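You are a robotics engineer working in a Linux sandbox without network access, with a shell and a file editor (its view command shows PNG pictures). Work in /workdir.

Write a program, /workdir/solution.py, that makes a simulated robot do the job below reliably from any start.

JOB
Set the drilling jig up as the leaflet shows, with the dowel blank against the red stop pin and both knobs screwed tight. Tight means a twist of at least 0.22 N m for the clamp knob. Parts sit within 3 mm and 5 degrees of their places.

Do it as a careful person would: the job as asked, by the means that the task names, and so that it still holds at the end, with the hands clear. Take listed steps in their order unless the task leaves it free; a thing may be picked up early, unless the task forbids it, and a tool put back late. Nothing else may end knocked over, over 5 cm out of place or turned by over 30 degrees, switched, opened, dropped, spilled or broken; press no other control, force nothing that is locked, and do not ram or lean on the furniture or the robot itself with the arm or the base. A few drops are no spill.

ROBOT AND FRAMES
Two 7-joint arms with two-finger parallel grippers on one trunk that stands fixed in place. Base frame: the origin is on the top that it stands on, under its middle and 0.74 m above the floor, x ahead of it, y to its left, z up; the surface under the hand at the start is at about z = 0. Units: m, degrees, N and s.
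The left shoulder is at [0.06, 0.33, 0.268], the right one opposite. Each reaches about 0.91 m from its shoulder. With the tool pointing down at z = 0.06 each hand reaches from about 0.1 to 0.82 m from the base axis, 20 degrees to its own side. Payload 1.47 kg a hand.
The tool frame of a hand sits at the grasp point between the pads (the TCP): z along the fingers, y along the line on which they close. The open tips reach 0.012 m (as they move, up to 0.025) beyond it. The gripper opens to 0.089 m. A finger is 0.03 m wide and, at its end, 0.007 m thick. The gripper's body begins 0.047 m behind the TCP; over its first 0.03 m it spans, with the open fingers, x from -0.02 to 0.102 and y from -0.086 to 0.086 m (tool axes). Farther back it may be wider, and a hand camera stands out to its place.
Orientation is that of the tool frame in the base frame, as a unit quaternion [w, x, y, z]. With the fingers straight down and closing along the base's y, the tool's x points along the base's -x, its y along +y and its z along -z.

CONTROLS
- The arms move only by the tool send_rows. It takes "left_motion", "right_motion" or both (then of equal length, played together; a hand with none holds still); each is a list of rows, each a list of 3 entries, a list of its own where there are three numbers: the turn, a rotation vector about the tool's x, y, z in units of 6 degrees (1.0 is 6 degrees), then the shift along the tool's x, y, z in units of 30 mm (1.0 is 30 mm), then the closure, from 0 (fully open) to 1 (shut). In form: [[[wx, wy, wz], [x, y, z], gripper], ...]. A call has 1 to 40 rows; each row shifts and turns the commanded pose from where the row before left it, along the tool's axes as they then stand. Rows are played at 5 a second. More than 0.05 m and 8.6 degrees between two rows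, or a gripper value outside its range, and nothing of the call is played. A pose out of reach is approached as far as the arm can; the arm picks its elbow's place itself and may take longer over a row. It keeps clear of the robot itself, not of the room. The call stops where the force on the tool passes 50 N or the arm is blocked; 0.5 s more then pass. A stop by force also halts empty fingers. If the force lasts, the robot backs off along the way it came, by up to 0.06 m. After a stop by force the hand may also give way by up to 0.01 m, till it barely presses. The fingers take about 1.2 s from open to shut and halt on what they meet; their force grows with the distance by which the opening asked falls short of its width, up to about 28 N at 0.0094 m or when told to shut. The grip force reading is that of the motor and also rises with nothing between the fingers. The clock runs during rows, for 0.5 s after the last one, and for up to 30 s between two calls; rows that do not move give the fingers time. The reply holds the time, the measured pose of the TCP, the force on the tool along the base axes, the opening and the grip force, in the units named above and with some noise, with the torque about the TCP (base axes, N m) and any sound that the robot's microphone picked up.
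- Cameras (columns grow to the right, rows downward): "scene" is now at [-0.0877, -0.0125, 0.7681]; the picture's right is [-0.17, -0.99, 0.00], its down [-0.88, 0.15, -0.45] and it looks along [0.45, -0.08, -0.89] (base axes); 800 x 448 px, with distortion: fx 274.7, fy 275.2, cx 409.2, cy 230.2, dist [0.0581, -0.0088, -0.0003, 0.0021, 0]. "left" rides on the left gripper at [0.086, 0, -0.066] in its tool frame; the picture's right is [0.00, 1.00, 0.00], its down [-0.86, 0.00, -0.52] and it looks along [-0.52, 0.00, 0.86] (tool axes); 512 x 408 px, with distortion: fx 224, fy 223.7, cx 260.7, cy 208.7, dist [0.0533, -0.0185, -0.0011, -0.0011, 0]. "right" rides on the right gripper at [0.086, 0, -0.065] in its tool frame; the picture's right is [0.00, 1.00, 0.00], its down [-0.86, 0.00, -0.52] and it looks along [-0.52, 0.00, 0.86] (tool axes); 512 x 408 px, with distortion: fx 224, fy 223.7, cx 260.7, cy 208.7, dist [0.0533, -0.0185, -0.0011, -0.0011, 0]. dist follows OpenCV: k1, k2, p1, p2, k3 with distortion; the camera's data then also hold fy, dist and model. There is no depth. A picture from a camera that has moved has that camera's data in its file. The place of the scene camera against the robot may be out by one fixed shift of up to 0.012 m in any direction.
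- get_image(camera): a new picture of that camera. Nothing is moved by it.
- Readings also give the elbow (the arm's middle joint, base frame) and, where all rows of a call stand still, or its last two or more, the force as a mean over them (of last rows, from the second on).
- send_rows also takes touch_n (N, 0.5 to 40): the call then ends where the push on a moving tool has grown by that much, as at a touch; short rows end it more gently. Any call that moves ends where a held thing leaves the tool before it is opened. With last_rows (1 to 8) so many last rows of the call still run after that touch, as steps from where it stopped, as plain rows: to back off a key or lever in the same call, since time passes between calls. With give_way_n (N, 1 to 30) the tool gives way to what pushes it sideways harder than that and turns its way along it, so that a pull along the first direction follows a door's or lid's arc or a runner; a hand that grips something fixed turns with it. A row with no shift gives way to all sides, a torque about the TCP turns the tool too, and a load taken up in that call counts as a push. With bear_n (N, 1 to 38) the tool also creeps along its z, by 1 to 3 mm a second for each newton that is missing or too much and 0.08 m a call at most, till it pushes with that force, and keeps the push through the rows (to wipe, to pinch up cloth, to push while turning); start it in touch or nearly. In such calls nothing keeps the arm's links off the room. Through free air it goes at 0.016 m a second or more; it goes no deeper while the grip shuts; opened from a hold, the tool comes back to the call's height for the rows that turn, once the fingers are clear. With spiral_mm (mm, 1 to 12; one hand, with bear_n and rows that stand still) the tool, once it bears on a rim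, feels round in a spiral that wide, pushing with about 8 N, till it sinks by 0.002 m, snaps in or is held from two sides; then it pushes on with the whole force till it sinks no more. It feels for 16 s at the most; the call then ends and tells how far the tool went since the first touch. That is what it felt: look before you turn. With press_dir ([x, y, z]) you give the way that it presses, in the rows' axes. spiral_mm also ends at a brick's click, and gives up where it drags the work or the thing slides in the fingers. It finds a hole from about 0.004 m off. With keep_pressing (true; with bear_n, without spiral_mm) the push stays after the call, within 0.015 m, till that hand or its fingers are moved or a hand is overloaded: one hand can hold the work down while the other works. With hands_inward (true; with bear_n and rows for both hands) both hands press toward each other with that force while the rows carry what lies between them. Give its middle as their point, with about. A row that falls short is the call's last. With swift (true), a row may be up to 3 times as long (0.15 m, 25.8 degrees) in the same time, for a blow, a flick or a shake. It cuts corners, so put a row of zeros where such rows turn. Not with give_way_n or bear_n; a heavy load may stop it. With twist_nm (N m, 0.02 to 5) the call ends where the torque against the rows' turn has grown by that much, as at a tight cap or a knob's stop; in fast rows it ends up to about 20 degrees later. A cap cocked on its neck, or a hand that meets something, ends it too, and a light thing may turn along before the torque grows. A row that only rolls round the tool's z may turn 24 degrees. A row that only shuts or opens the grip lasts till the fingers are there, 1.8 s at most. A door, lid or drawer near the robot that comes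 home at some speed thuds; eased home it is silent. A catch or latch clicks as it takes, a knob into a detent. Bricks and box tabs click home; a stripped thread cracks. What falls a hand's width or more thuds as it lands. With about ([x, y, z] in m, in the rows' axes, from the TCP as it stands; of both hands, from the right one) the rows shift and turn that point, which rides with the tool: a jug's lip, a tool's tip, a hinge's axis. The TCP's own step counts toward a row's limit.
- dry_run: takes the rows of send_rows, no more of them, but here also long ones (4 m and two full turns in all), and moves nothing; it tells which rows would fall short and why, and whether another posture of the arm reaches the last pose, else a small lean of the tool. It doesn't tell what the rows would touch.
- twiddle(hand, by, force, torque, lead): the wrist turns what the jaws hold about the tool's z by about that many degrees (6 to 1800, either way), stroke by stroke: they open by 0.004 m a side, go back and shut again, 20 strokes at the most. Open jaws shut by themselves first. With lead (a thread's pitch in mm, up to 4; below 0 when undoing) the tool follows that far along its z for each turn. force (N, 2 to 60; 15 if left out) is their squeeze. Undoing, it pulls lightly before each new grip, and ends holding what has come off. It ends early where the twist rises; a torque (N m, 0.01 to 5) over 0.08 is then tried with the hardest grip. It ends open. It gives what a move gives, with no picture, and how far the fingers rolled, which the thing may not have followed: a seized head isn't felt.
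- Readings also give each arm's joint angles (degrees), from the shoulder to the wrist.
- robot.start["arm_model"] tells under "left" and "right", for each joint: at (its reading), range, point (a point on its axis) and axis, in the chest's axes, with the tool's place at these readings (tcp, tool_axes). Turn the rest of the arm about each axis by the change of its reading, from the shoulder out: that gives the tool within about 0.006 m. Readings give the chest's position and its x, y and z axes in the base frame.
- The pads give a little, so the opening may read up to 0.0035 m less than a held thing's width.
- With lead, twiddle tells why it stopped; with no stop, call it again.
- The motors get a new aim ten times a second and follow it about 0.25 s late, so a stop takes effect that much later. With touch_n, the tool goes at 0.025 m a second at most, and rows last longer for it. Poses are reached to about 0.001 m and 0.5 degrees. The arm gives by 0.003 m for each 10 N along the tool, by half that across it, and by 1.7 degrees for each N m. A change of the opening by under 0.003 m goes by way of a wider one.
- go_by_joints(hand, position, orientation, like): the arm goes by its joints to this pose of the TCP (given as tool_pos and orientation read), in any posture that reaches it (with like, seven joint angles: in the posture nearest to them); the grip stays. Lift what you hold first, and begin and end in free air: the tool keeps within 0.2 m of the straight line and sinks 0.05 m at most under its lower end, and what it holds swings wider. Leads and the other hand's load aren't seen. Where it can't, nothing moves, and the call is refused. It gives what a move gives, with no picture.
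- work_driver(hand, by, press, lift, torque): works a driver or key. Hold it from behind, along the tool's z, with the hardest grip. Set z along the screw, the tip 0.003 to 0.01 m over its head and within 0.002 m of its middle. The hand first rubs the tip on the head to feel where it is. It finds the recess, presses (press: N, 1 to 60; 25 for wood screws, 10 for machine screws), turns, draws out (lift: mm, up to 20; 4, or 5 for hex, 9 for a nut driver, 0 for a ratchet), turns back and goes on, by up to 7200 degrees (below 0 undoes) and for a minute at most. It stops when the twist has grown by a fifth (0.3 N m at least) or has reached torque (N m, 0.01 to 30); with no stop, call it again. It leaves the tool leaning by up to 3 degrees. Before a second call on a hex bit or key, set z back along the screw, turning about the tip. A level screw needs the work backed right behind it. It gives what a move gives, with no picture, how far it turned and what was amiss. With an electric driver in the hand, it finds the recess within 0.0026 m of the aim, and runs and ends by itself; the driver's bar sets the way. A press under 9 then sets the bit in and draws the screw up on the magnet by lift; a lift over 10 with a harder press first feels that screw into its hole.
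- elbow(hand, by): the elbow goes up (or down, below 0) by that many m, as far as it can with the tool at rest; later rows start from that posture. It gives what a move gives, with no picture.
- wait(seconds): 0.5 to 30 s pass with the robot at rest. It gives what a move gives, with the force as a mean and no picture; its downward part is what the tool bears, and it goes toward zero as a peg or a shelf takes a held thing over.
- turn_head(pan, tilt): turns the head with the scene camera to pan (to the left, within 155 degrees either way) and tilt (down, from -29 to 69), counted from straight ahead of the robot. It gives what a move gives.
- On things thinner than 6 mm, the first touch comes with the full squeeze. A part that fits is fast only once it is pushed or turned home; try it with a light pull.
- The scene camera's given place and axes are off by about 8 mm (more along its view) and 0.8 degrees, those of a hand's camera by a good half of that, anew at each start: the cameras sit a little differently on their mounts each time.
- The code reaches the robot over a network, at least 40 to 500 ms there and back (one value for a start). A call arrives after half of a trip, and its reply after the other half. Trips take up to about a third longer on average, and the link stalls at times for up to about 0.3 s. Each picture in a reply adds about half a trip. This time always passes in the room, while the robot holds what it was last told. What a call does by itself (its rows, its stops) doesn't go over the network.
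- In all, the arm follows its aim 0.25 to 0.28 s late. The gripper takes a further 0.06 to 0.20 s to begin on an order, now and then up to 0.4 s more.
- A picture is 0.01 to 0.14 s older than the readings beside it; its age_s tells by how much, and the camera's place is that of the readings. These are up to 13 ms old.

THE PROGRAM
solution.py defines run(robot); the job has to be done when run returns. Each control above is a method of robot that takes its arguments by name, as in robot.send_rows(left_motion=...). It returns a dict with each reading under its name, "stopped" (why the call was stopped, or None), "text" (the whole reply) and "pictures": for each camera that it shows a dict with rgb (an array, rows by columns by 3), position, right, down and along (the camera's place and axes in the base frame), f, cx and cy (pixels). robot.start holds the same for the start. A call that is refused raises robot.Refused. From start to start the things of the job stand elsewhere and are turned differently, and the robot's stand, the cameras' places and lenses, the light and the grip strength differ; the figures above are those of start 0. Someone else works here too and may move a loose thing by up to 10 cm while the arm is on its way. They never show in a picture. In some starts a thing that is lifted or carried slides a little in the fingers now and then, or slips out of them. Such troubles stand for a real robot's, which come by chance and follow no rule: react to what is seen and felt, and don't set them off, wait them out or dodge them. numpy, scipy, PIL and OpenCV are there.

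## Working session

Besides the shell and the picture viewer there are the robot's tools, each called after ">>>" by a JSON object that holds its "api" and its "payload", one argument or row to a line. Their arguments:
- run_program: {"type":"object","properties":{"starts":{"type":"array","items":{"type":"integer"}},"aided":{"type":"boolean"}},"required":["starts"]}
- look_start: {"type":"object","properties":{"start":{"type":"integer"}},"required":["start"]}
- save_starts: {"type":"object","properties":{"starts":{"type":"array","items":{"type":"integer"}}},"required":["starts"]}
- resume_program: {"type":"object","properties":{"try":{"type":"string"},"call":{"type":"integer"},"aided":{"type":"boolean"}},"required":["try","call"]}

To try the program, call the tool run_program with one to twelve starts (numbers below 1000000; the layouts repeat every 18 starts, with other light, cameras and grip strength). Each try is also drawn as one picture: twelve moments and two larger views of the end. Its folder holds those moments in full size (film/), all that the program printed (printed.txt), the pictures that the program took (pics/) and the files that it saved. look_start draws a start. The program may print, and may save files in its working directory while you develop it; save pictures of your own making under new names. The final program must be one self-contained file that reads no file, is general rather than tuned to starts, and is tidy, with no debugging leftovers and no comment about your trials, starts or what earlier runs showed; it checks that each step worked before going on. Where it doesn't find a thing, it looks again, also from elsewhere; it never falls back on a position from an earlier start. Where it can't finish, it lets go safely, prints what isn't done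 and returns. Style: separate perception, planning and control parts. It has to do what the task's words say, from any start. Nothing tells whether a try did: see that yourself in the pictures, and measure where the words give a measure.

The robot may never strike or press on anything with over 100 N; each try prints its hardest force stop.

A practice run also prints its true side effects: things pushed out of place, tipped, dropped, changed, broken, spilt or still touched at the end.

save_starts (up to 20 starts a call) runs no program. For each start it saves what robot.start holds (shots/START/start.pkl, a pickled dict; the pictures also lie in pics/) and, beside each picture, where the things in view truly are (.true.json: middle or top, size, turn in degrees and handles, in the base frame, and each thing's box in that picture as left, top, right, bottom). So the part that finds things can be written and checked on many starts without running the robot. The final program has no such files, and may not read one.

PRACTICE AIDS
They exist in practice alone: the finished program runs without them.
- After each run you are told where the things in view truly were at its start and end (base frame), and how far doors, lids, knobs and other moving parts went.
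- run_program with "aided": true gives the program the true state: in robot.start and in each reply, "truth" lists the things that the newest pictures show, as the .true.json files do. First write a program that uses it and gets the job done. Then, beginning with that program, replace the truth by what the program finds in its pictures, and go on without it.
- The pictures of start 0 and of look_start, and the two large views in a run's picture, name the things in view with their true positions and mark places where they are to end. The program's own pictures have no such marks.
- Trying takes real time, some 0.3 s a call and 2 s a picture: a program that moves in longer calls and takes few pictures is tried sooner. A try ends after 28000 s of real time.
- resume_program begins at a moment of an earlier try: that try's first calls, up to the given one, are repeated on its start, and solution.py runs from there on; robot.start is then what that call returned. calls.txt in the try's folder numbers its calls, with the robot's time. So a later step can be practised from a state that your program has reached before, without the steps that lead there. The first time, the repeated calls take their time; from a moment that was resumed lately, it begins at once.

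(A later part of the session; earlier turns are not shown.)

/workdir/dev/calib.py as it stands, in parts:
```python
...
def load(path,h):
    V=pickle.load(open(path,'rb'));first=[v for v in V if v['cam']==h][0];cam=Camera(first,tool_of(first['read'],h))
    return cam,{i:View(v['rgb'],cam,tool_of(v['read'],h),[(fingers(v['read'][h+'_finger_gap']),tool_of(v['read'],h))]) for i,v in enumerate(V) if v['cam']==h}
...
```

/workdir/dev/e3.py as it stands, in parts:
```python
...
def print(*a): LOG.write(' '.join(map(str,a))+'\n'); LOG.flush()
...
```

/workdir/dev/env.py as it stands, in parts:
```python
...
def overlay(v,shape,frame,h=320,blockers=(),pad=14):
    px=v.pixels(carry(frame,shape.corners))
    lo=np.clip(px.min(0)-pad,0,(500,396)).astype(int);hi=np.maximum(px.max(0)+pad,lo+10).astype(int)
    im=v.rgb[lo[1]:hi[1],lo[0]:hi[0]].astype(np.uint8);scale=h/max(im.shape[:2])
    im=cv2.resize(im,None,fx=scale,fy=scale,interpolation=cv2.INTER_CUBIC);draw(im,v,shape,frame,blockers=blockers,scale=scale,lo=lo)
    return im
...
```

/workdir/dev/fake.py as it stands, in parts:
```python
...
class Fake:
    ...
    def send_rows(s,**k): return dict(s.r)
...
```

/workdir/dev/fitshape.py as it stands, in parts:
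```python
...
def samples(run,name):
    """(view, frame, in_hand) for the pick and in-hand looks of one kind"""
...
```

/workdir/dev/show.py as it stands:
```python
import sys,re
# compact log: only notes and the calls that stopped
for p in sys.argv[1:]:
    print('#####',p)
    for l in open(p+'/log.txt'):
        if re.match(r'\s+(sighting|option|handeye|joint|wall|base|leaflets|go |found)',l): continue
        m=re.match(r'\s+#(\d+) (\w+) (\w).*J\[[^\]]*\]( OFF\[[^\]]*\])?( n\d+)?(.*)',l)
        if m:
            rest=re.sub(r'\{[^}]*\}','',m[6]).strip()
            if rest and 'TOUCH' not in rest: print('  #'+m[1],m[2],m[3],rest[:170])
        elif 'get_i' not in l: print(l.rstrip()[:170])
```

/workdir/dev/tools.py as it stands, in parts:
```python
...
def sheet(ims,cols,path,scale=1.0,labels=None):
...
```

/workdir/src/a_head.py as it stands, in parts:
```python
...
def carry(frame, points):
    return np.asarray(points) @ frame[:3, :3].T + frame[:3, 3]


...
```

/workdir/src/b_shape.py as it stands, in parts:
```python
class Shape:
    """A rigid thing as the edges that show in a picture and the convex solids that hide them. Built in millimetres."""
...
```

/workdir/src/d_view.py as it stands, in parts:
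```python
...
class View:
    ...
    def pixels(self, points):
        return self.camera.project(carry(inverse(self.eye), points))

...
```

>>> {"api": "resume_program", "payload": {
  "try": "010_start2",
  "call": 321,
  "aided": true
}}

```text
start 2: the program ran to its end; ended at 932 s after 68 calls; force stops 0; side effects: bore knob0 is still touched; picture: runs/012_start2/film.png
truly, at the start (base frame, m): grooved backer middle [0.443, 0.137, 0.015], turned -79.0 degrees; tail cradle middle [0.209, -0.143, 0.015], turned -62.0 degrees; stop pin middle [0.456, -0.231, 0.033], turned -100.0 degrees; dowel blank middle [0.46, -0.064, 0.028], turned -98.0 degrees; guide bridge middle [0.503, 0.246, 0.011], turned 94.0 degrees; thick washer middle [0.132, -0.181, 0.004], turned -47.0 degrees; drill bushing middle [0.548, -0.344, 0.016], turned 90.0 degrees; thick washer middle [0.348, -0.319, 0.004], turned -60.0 degrees; clamp knob middle [0.425, -0.355, 0.009], turned -69.0 degrees; clamp knob middle [0.331, -0.394, 0.009], turned 165.0 degrees; pin stand middle [0.456, -0.231, 0.008], turned -100.0 degrees; single dowel rest middle [0.46, -0.064, 0.009], turned -98.0 degrees; drilling jig leaflet middle [0.614, -0.058, 0.133], turned -90.0 degrees
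truly, at the end (base frame, m): grooved backer middle [0.335, -0.034, 0.025], turned -90.0 degrees; tail cradle middle [0.335, -0.187, 0.025], turned -90.0 degrees; stop pin middle [0.335, 0.043, 0.039], turned -55.0 degrees; dowel blank middle [0.335, -0.09, 0.044], turned -90.0 degrees; guide bridge middle [0.335, -0.034, 0.072], turned 90.0 degrees; drill bushing middle [0.335, -0.015, 0.078], turned 70.0 degrees; thick washer middle [0.388, -0.034, 0.087], turned -17.0 degrees; drill bushing middle [0.335, -0.053, 0.078], turned 120.0 degrees; thick washer middle [0.282, -0.033, 0.087], turned -15.0 degrees; clamp knob middle [0.282, -0.034, 0.1], turned -47.0 degrees; clamp knob middle [0.331, -0.394, 0.009], turned 165.0 degrees; single dowel rest middle [0.46, -0.064, 0.009], turned -98.0 degrees; pin stand middle [0.456, -0.231, 0.008], turned -100.0 degrees; drilling jig leaflet middle [0.614, -0.058, 0.133], turned -90.0 degrees; thumb nut middle [0.3, 0.321, 0.009], turned -90.0 degrees; thumb nut middle [0.44, 0.321, 0.009], turned -90.0 degrees
back 755.0 0.1199 -15.4 0.0487 -0.03 [(0.094, -136.0)] []
tw 829.2 0.117 -58.3 0.0507 0.02 [(0.091, -44.0)] ['fingers rolled: 979.0', 'strokes: 8', 'stopped: the twist at the wrist rose to the torque asked for']
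{'stopped': 'the twist at the wrist rose to the torque asked for', 'time_s': 829.2, 'head pan, tilt': [-10.4, 60.6], 'fingers rolled': 979.0, 'strokes': 8}
tw2 841.5 0.117 -59.6 0.0487 0.03 [(0.091, -46.0)] ['fingers rolled: 1.0', 'strokes: 2', 'stopped: the twist at the wrist rose to the torque asked for']
0.06  845.8 0.1169 -17.2 0.034 0.28 [(0.091, -46.0)] []
0.02  851.2 0.1168 -20.2 0.0335 0.22 [(0.091, -46.0)] []
-0.06  856.5 0.1168 -23.5 0.0335 0.12 [(0.091, -46.0)] []
-0.14  861.9 0.1167 -26.5 0.0334 0.01 [(0.091, -46.0)] []
-0.03  867.4 0.1167 -29.1 0.0329 0.22 [(0.091, -46.0)] []
0.06  872.8 0.1166 -31.7 0.0329 0.33 [(0.091, -46.0)] []
0.08  878.1 0.1165 -34.7 0.0333 0.27 [(0.091, -46.0)] []
0.19  883.7 0.1165 -37.9 0.0338 0.32 [(0.091, -47.0)] []
0.15  889.1 0.1167 -41.2 0.0338 0.35 [(0.091, -47.0)] []
0.06  894.5 0.1167 -44.0 0.0338 0.21 [(0.091, -47.0)] []
0.02  899.8 0.1167 -47.2 0.0341 0.24 [(0.091, -47.0)] []
-0.01  905.1 0.1169 -50.0 0.0341 0.24 [(0.091, -47.0)] []
-0.1  911.3 0.1168 -53.2 0.0334 0.04 [(0.091, -47.0)] []
-0.13  916.6 0.1169 -56.4 0.0334 0.07 [(0.091, -47.0)] []
-0.15  922.1 0.117 -59.4 0.0333 0.02 [(0.091, -47.0)] []
0.05  927.5 0.117 -61.8 0.0331 0.33 [(0.091, -47.0)] []
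```

```bash
cd /workdir && cat > solution.py <<'E'
import numpy as np
from scipy.spatial.transform import Rotation
def run(robot):
    def yaw(r):
        q=r['right_orientation'];return Rotation.from_quat(q[1:]+q[:1]).as_euler('ZYX',degrees=True)[0]
    def show(tag,r):
        k=[t['yaw'] for t in r.get('truth',[]) if t['name']=='clamp knob' and t['centre'][2]>0.05]
        notes=[l[:60] for l in r['text'].split('\n') if not l.startswith(('left_','right_','time_s','chest','head')) and 'joints allow' not in l]
        print(tag,round(yaw(r),1),r['right_finger_gap'],r['right_ft_torque'][2],k,*notes)
    def rows(n,deg,cl,dz=0): return [[[0,0,deg/6],[0,0,dz/30],cl]]*n
    robot.send_rows(right_motion=rows(6,-20,0.45)+rows(1,0,0.45))
    r=robot.twiddle(hand='right',by=900,lead=1.25,torque=0.35);show('tw',r)
    for thr in (0.08,0.12,0.16,0.2,0.25,0.3,0.35,0.4,0.5,0.6,0.7,0.8):
        d=yaw(r)+10
        robot.send_rows(right_motion=rows(1,0,0.5)+rows(8,d/8,0.5)+rows(1,0,0.5)+rows(1,0,1)+rows(3,0,1))
        r=robot.send_rows(right_motion=rows(39,1.5,1),twist_nm=thr);show(thr,r)
    for thr in (0.2,0.3,0.4,0.5,0.6):
        d=yaw(r)+60
        robot.send_rows(right_motion=rows(1,0,0.5)+rows(8,d/8,0.5)+rows(1,0,0.5)+rows(1,0,1)+rows(3,0,1))
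        r=robot.send_rows(right_motion=rows(20,-1.5,1),twist_nm=thr);show(-thr,r)
E
```

```text
(no output)
```

>>> {"api": "resume_program", "payload": {
  "try": "010_start2",
  "call": 321,
  "aided": true
}}

```text
start 2: the program ran to its end; ended at 981 s after 36 calls; force stops 0; side effects: bore knob0 is still touched; picture: runs/013_start2/film.png
truly, at the start (base frame, m): grooved backer middle [0.443, 0.137, 0.015], turned -79.0 degrees; tail cradle middle [0.209, -0.143, 0.015], turned -62.0 degrees; stop pin middle [0.456, -0.231, 0.033], turned -100.0 degrees; dowel blank middle [0.46, -0.064, 0.028], turned -98.0 degrees; guide bridge middle [0.503, 0.246, 0.011], turned 94.0 degrees; thick washer middle [0.132, -0.181, 0.004], turned -47.0 degrees; drill bushing middle [0.548, -0.344, 0.016], turned 90.0 degrees; thick washer middle [0.348, -0.319, 0.004], turned -60.0 degrees; clamp knob middle [0.425, -0.355, 0.009], turned -69.0 degrees; clamp knob middle [0.331, -0.394, 0.009], turned 165.0 degrees; pin stand middle [0.456, -0.231, 0.008], turned -100.0 degrees; single dowel rest middle [0.46, -0.064, 0.009], turned -98.0 degrees; drilling jig leaflet middle [0.614, -0.058, 0.133], turned -90.0 degrees
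truly, at the end (base frame, m): grooved backer middle [0.335, -0.034, 0.025], turned -90.0 degrees; tail cradle middle [0.335, -0.187, 0.025], turned -90.0 degrees; stop pin middle [0.335, 0.043, 0.039], turned -55.0 degrees; dowel blank middle [0.335, -0.09, 0.044], turned -90.0 degrees; guide bridge middle [0.335, -0.034, 0.072], turned 90.0 degrees; drill bushing middle [0.335, -0.015, 0.078], turned 70.0 degrees; thick washer middle [0.388, -0.034, 0.087], turned -17.0 degrees; drill bushing middle [0.335, -0.053, 0.078], turned 120.0 degrees; thick washer middle [0.282, -0.033, 0.087], turned -16.0 degrees; clamp knob middle [0.282, -0.034, 0.1], turned -44.0 degrees; clamp knob middle [0.331, -0.394, 0.009], turned 165.0 degrees; pin stand middle [0.456, -0.231, 0.008], turned -100.0 degrees; drilling jig leaflet middle [0.614, -0.058, 0.133], turned -90.0 degrees; thumb nut middle [0.3, 0.321, 0.009], turned -90.0 degrees; thumb nut middle [0.44, 0.321, 0.009], turned -90.0 degrees; small gear middle [0.37, 0.345, 0.02], turned -70.0 degrees
tw -15.7 0.0509 -0.01 [43.0] fingers rolled: 900.0 strokes: 7
0.08 -63.4 0.0336 0.0 [-10.0] stopped in row 37 (right hand): the torque grew by the amoun
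0.12 -14.1 0.0338 0.04 [-15.0] stopped in row 4 (right hand): the torque grew by the amount
0.16 -15.1 0.0337 -0.11 [-20.0] stopped in row 4 (right hand): the torque grew by the amount
0.2 -15.7 0.033 -0.03 [-26.0] stopped in row 5 (right hand): the torque grew by the amount
0.25 -11.5 0.0328 -0.14 [-28.0] stopped in row 3 (right hand): the torque grew by the amount
0.3 -12.0 0.0329 -0.12 [-29.0] stopped in row 3 (right hand): the torque grew by the amount
0.35 -15.7 0.0328 0.08 [-32.0] stopped in row 5 (right hand): the torque grew by the amount
0.4 -18.6 0.033 0.04 [-34.0] stopped in row 7 (right hand): the torque grew by the amount
0.5 -24.4 0.0328 -0.19 [-39.0] stopped in row 11 (right hand): the torque grew by the amoun
0.6 -67.4 0.0332 0.34 [-47.0]
0.7 -68.4 0.0331 0.49 [-49.0]
0.8 -68.4 0.033 0.58 [-51.0]
-0.2 -61.0 0.033 0.09 [-51.0] stopped in row 2 (right hand): the torque grew by the amount
-0.3 -59.7 0.0335 0.13 [-51.0] stopped in row 2 (right hand): the torque grew by the amount
-0.4 -32.9 0.0326 0.24 [-49.0] stopped in row 20 (right hand): the torque grew by the amoun
-0.5 -31.3 0.0327 -0.36 [-48.0]
-0.6 -29.7 0.0329 -0.33 [-44.0]
```

```bash
cd /workdir && cat > tmp/k2.py <<'E'
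import pickle,glob
for d in sorted(glob.glob('runs/0*')):
    g=[]
    try: f=open(d+'/calls.pkl','rb')
    except: continue
    while True:
        try: n,k,r=pickle.load(f)
        except EOFError: break
        if isinstance(r,dict): g+=[r.get(s+'_grasp_force',0) for s in('left','right')]
    g=[x for x in g if x>10]
    if g: print(d,len(g),sorted(g)[len(g)//2])
E
python3 tmp/k2.py; python3 dev/show.py runs/010_start5 | tail -32; python3 dev/show.py runs/010_start2 | sed -n 8,32p
```

```text
runs/006_start7 1 20.3
runs/007_start12 12 24.6
runs/007_start7 2 24.8
runs/009_start12 81 24.9
runs/009_start13 11 27.4
runs/009_start7 76 24.8
runs/010_start12 85 24.8
runs/010_start2 85 27.7
runs/010_start5 12 22.8
runs/010_start7 88 24.8
##### runs/010_start5
== backer 49
 seen [415.8 159.7 -0.0 | -74.2 0.0 -0.0] [-0.1 -0.2 -0.0 | -0.1 0.0 -0.0] 0.73
!! the left hand missed the backer
== backer 57
 seen [420.9 156.6 -0.0 | 112.5 -0.0 0.0] [-4.3 -4.1 -0.0 | 6.7 0.0 0.0] 0.02
!! the backer isn't where it was
== backer 61
 spot backer [507.4 172.2 -0.0 | 111.6 -0.0 0.0] 0.70 [484.8 162.7 24.9 | 112.0 -0.0 90.0] 0.45 [512.4 159.9 41.8 | -67.6 90.0 0.0] 0.29 [507.3 172.1 28.8 | 111.7 -0.0 18
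 seen [507.6 172.1 28.8 | -68.3 0.0 180.0] [0.1 -0.2 0.0 | 0.0 0.0 -0.0] 0.48
   in hand [-0.1 0.3 -0.2 | -0.0 0.0 -0.4] 0.41 [-0.0 6.1 5.8 | 0.0 0.1 16.0] 0.66 [-0.1 2.4 5.6 | 0.0 0.1 14.1] 0.81
== backer 87
!! no hand can take the backer to its place
real s 336 cpu 81
== tail cradle 68
 seen [208.6 -143.4 -0.0 | -61.8 -0.0 -0.0] [-0.1 0.2 -0.0 | 0.4 -0.0 0.0] 0.42
!! the tail cradle isn't where it was
== tail cradle 73
 spot tail cradle [208.7 -143.3 -0.0 | 118.0 -0.0 0.0] 0.57 [227.3 -161.2 24.9 | -161.6 0.0 90.0] 0.26 [201.9 -130.7 14.9 | -61.4 90.0 0.0] 0.43 [208.7 -143.5 28.8 | 117.
 seen [208.2 -143.4 -0.0 | -61.9 -0.0 -0.0] [-0.2 -0.5 -0.0 | 0.1 -0.0 0.0] 0.38
!! the tail cradle isn't where it was
== tail cradle 92
 spot tail cradle [209.1 -143.3 -0.0 | 117.6 -0.0 0.0] 0.59 [227.9 -161.2 24.9 | -160.8 0.0 90.0] 0.25 [202.6 -130.5 14.9 | -61.8 90.0 0.0] 0.46 [209.2 -143.4 28.8 | 118.
 seen [208.6 -143.4 -0.0 | -61.9 -0.0 -0.0] [-0.2 -0.5 -0.0 | 0.5 -0.0 0.0] 0.42
!! the tail cradle isn't where it was
== tail cradle 111
 spot tail cradle [209.0 -143.6 -0.0 | 118.1 -0.0 0.0] 0.56 [237.2 -142.7 24.9 | -70.3 0.0 90.0] 0.25 [202.4 -131.1 14.9 | -61.8 90.0 0.0] 0.41 [208.9 -143.7 28.8 | 117.7
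 seen [208.6 -143.4 -0.0 | -61.8 -0.0 -0.0] [-0.4 -0.3 -0.0 | 0.1 -0.0 0.0] 0.43
   in hand [-1.1 0.1 -1.0 | -0.0 -0.2 -0.0] 0.61 [-1.4 0.1 -1.4 | -0.0 -0.2 -0.0] 0.61 [-0.5 0.1 -0.9 | -0.0 -3.6 -0.0] 0.50
   at [ 0.5  0.1 16.9] entry 17.8 seat 10.0
  #140 send_ L the left tool went since the first touch: [0.0003, 0.0022, -0.008] row 5: it sank and bears again, or is held from two sides
   at [-1.3  0.4  8.8] entry 17.8 seat 10.0
   at [-0.6  0.4  9. ] entry 17.8 seat 10.0
 placed [107.5 0.6 9.3 | 0.0 0.3 0.1] (107.2, 0, 10.0) 0.54
== stop pin 144
 seen [455.4 -231.6 4.0 | 15.0 -0.0 -0.0] [-0.4 0.2 -0.0 | -0.0 0.0 0.0] 0.58
   in hand [0.8 0.0 -0.2 | 0.0 0.2 0.0] 0.66 [-0.6 -0.0 -4.2 | -0.0 -3.9 -0.0] 0.58 [-5.3 -0.0 6.6 | 0.1 15.9 0.1] 0.53
   at [-0.6 -0.2 23. ] entry 26.4 seat 10
   at [-0.6 -0.  10.1] entry 26.4 seat 10
```

```bash
cd /workdir && sed -n '/^== backer 49/,/^== backer 61/p' runs/010_start5/log.txt | grep -v option | cut -c1-200; cat > tmp/v1.py <<'E'
exec(open('dev/fitshape.py').read().split("if __name__")[0])
S=samples('010_start2','tail')+samples('010_start12','tail')+samples('010_start7','tail')
ims=[overlay(v,CRADLE.shape,f,260) for v,f,_ in S[2:]]+[overlay(v,Shape.__new__(Shape) if 0 else CRADLE.shape,f,260) for v,f,_ in S[:0]]
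raw=[]
for v,f,_ in S[2:]:
    px=v.pixels(carry(f,CRADLE.shape.corners));lo=np.clip(px.min(0)-14,0,(500,396)).astype(int);hi=(px.max(0)+14).astype(int)
    im=v.rgb[lo[1]:hi[1],lo[0]:hi[0]].astype(np.uint8);s=260/max(im.shape[:2]);raw.append(cv2.resize(im,None,fx=s,fy=s,interpolation=cv2.INTER_CUBIC))
import inspect;print(inspect.signature(sheet))
sheet(ims[:5]+raw[:5],'tmp/o.png',5)
E
python3 tmp/v1.py
```

```text
== backer 49
 go left [416.1 159.7 101.2 | 15.8 0.0 -180.0] [ 26.  -2.   0. 143.   0.  40.  41.] route 1
  #50 go_by L cpu57 t103 [416.0 160.4 101.5 | 15.9 0.1 179.9] gap88.8 F[0.1 0.4 -0.6] M[0.0 -0.01 0.01] J[34 -2 -8 143 0 40 42] OFF[ 8. -0. -8. -0. -0.  0.  0.] 
  #51 send_ L t104 [415.9 159.9 101.3 | 15.7 0.2 -180.0] gap88.8 F[-0.1 0.3 -0.2] M[0.02 0.01 -0.02] J[34 -2 -8 143 0 40 42] n2 
  #52 get_i L 
 seen [415.8 159.7 -0.0 | -74.2 0.0 -0.0] [-0.1 -0.2 -0.0 | -0.1 0.0 -0.0] 0.73
  #53 send_ L t106 [415.9 159.9 101.3 | 15.7 0.2 179.9] gap88.8 F[0.2 0.4 0.2] M[-0.02 0.0 0.03] J[34 -2 -8 143 0 40 42] n4 
  #54 send_ L t111 [416.0 159.7 22.6 | 15.7 0.2 179.9] gap88.8 F[-0.3 -0.8 -0.4] M[0.04 -0.01 -0.02] J[33 10 -7 145 3 25 39] n21 {touch_n: 5}
  #55 send_ L t114 [415.7 159.6 24.3 | 15.7 0.0 180.0] gap0.1 F[-1.1 0.2 3.6] M[0.01 0.0 0.0] J[33 10 -7 145 3 25 39] n4 
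!! the left hand missed the backer
  #56 send_ L t116 [415.4 159.7 24.9 | 15.9 0.0 180.0] gap7.5 F[0.2 1.6 1.1] M[0.01 0.01 0.04] J[33 10 -7 145 3 26 39] n3 
  #57 send_ L t119 [416.5 159.5 111.2 | 15.9 0.0 180.0] gap7.8 F[0.1 0.7 0.4] M[0.02 0.0 0.03] J[33 -4 -7 142 -1 41 42] n15 
== backer 57
  #58 send_ L t123 [416.4 159.5 111.0 | 15.9 0.0 180.0] gap88.8 F[-0.3 0.3 -0.4] M[-0.03 0.01 0.03] J[33 -4 -7 142 -1 41 42] n3 
 go left [415.8 159.7 101.2 | -164.2 -0.0 180.0] [  26.   -2.    0.  143.    0.   40. -139.] route 1
  #59 go_by L t127 [415.9 159.9 101.0 | -164.3 -0.1 -179.9] gap88.8 F[1.0 0.8 0.1] M[-0.02 0.04 0.02] J[35 -2 -10 143 0 40 -138] OFF[ 10.  -0. -10.   0.  -1.  -0.   0.] 
  #60 send_ L t128 [415.9 159.9 101.0 | -164.3 -0.1 -179.9] gap88.8 F[-0.7 -0.2 -0.5] M[-0.03 0.03 0.02] J[35 -2 -10 143 0 40 -138] n2 
  #61 get_i L 
 seen [420.9 156.6 -0.0 | 112.5 -0.0 0.0] [-4.3 -4.1 -0.0 | 6.7 0.0 0.0] 0.02
!! the backer isn't where it was
== backer 61
(ims, cols, path, scale=1.0, labels=None)Traceback (most recent call last):
  File "/workdir/tmp/v1.py", line 9, in <module>
    sheet(ims[:5]+raw[:5],'tmp/o.png',5)
    ~~~~~^^^^^^^^^^^^^^^^^^^^^^^^^^^^^^^
  File "/workdir/dev/tools.py", line 12, in sheet
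    while len(out)%cols: out.append(np.zeros_like(out[0]))
          ~~~~~~~~^~~~~
TypeError: unsupported operand type(s) for %: 'int' and 'str'
```

```bash
cd /workdir && sed -i "s#sheet(ims\[:5\]+raw\[:5\],'tmp/o.png',5)#sheet(ims[:5]+raw[:5],5,'tmp/o.png')#" tmp/v1.py && python3 tmp/v1.py
```

```text
(ims, cols, path, scale=1.0, labels=None)
```

View /workdir/tmp/o.png

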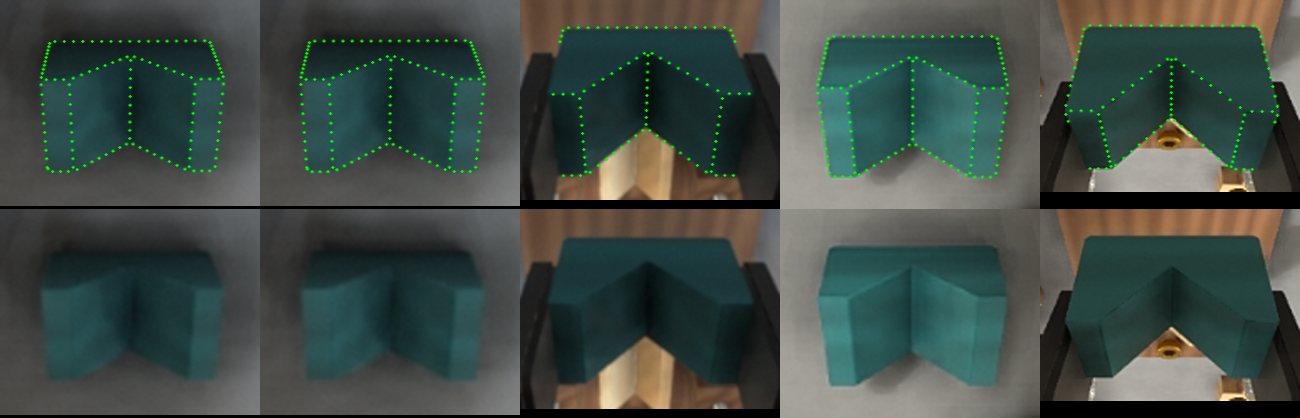

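```bash
cd /workdir && grep -B7 -A12 '^!! the drill' runs/010_start7/log.txt | grep -v option | cut -c1-190 | sed 's/ F\[.*J\[[^]]*\]//' | head -16; grep -h '^ placed' runs/010_start{12,7,2}/log.txt | awk '{print}' | sed 's/np.float64//g' | cut -c1-100 | sort -t'(' -k2 ; grep -B14 '^!! the right arm won' runs/010_start12/log.txt | grep -v option | cut -c1-260
```

```text
  #177 send_ R t398 [566.3 -425.9 124.4 | -15.1 0.0 -179.9] gap39.1 n2 
  #178 get_i R 
 seen [566.5 -427.4 0.0 | -15.0 -0.0 0.0] [0.1 -0.3 -0.0 | -0.0 -0.0 0.0] 0.71
  #179 send_ R t400 [567.4 -426.4 124.7 | -15.1 0.0 -179.9] gap39.1 n4 
  #180 send_ R t405 [566.4 -426.5 46.7 | -15.1 -0.1 -179.9] gap39.1 n21 {touch_n: 5}
  #181 send_ R t408 [566.4 -426.7 46.7 | -15.1 -0.1 -179.9] gap27.8 n4 
  #182 send_ R t411 [565.6 -428.2 120.6 | -15.1 -0.1 -179.9] gap0.0 n14  row 12: the held thing left the tool
!! the drill bushing slipped out of the right hand
  #183 send_ R t412 [565.5 -428.1 120.6 | -15.1 -0.1 -179.9] gap8.1 n3 
  #184 send_ L t414 [306.1 373.4 439.6 | 9.9 -0.1 180.0] gap66.2 n3 
== drill bushing 184
  #185 send_ R t417 [565.6 -428.1 120.5 | -15.1 -0.1 -179.9] gap88.9 n3 
 go right [559.3 -414.5 200.0 | -60.9 0.0 -180.0] [-10.   8.  -0. 111.   0.  60.  51.] route 1
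  #186 go_by R t419 [559.3 -414.5 199.6 | -60.8 0.1 -179.8] gap88.9 
  #187 send_ R t420 [559.3 -414.5 199.6 | -60.7 0.1 -179.8] gap88.9 n2 
  #188 get_i R 
 placed [-122.2 0.4 8.8 | 29.9 -0.3 -0.0] (-122.3, 0, 10) 0.52
 placed [-123.9 0.3 10.1 | 135.0 0.2 0.9] (-122.3, 0, 10) 0.57
 placed [-122.4 -0.3 10.3 | 150.3 -0.1 0.2] (-122.3, 0, 10) 0.64
 placed [-27.7 -0.3 64.2 | -150.0 0.6 -0.1] (-27.299999999999997, 0, 62.95) 0.7
 placed [-27.8 0.6 62.8 | 149.8 -0.1 -0.1] (-27.299999999999997, 0, 62.95) 0.72
 placed [-27.4 -0.1 63.4 | 165.1 0.4 0.1] (-27.299999999999997, 0, 62.95) 0.75
 placed [-45.6 -52.4 82.7 | 30.0 0.1 0.2] (-46.3, -52.9, 82.65) 0.69
 placed [-46.9 -53.2 83.0 | -149.8 0.5 0.2] (-46.3, -52.9, 82.65) 0.82
 placed [-46.4 -52.4 83.5 | 105.2 0.5 -0.0] (-46.3, -52.9, 82.65) 0.9
 placed [-45.9 0.1 10.1 | -0.0 -0.1 -0.1] (-46.3, 0, 10.0) 0.6
 placed [-47.3 -0.4 9.9 | 0.1 0.1 0.1] (-46.3, 0, 10.0) 0.62
 placed [-46.5 0.4 10.0 | 180.0 0.1 0.4] (-46.3, 0, 10.0) 0.77
 placed [-46.1 0.6 60.2 | -0.0 0.1 -0.1] (-46.3, 0, 60.65) 0.78
 placed [-45.7 0.3 60.3 | -0.1 0.1 -0.0] (-46.3, 0, 60.65) 0.82
 placed [-46.6 0.7 60.3 | 0.3 -0.1 -0.2] (-46.3, 0, 60.65) 0.87
 placed [-45.8 54.1 82.9 | 75.0 0.5 -0.1] (-46.3, 52.9, 82.65) 0.63
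 placed [-45.8 53.4 83.2 | 44.8 0.6 0.2] (-46.3, 52.9, 82.65) 0.72
 placed [-47.1 53.4 83.1 | -90.1 -0.1 0.3] (-46.3, 52.9, 82.65) 0.82
 placed [-65.8 0.1 63.2 | -165.1 0.1 -0.2] (-65.3, 0, 62.95) 0.74
 placed [-65.5 -0.0 62.9 | 135.0 0.3 0.3] (-65.3, 0, 62.95) 0.75
 placed [-64.9 0.8 63.6 | 45.1 0.3 0.0] (-65.3, 0, 62.95) 0.76
 placed [8.7 0.2 26.9 | 0.0 -0.8 0.0] (10.600000000000009, 0, (28.32741699796952)) 0.81
 placed [8.9 -0.4 29.5 | -0.1 0.6 0.1] (10.600000000000009, 0, (28.32741699796952)) 0.83
 placed [10.8 0.0 27.6 | -0.2 0.3 0.0] (10.600000000000009, 0, (28.32741699796952)) 0.88
 placed [107.5 0.6 9.3 | 0.0 0.3 0.1] (107.2, 0, 10.0) 0.54
 placed [107.9 0.4 9.9 | -0.0 -0.1 0.0] (107.2, 0, 10.0) 0.63
 placed [106.7 0.1 8.8 | 0.1 0.1 -0.1] (107.2, 0, 10.0) 0.67
 go left [306.3 373.6 440.0 | 10.0 0.0 180.0] [-10. -38.   0. 115.   0. 104.  -0.] route 1
  #131 go_by L cpu1 t312 [405.8 172.8 314.4 | -40.0 -0.3 180.0] gap39.5 F[-0.8 0.7 0.5] M[-0.02 0.01 -0.01] J[23 -20 1 122 0 77 -16] 
  #132 go_by L t314 [306.8 373.8 440.3 | 10.0 -0.1 179.9] gap39.5 F[-0.4 0.3 -0.4] M[-0.01 0.01 0.01] J[-10 -38 0 115 0 104 0] 
  #133 send_ L t316 [306.8 373.8 440.2 | 10.0 -0.1 179.9] gap39.5 F[-0.2 0.9 -0.3] M[0.02 0.01 -0.01] J[-10 -38 0 115 0 104 0] n2 
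 go right [186.5 214.3 97.0 | 85.6 -0.0 -180.0] [ 89.  26. -13. 106.   7.  49. -14.] route 2
  #134 go_by R t318 [438.8 -262.3 305.1 | 13.2 15.7 164.3] gap88.7 F[-0.4 -0.4 0.2] M[-0.04 0.02 0.06] J[105 39 -108 109 16 94 -26] 
  #135 go_by R t320 [420.2 -31.2 169.1 | 49.2 18.1 168.9] gap88.7 F[1.0 0.4 -0.5] M[-0.03 0.01 -0.01] J[97 28 -60 105 10 76 -18] 
  #136 go_by_joints REFUSED it found no way there; nothing moved [ 93.  21. -18. 101.   7.  59. -14.]
  #137 go_by R t322 [329.9 101.2 144.6 | 68.2 11.5 174.9] gap88.7 F[0.3 0.3 0.7] M[0.02 0.04 0.03] J[93 24 -37 103 8 67 -15] 
  #138 go_by_joints REFUSED it found no way there; nothing moved [ 93.  21. -18. 101.   7.  59. -14.]
  #139 go_by_joints REFUSED it found no way there; nothing moved [ 93.  21. -18. 101.   7.  59. -14.]
  #140 go_by R t324 [264.4 162.0 149.9 | 77.3 6.6 177.6] gap88.7 F[0.3 -0.4 -0.5] M[-0.01 0.01 0.0] J[96 24 -31 102 9 64 -16] 
  #141 go_by_joints REFUSED it found no way there; nothing moved [ 93.  21. -18. 101.   7.  59. -14.]
!! the right arm won't take the planned way
```

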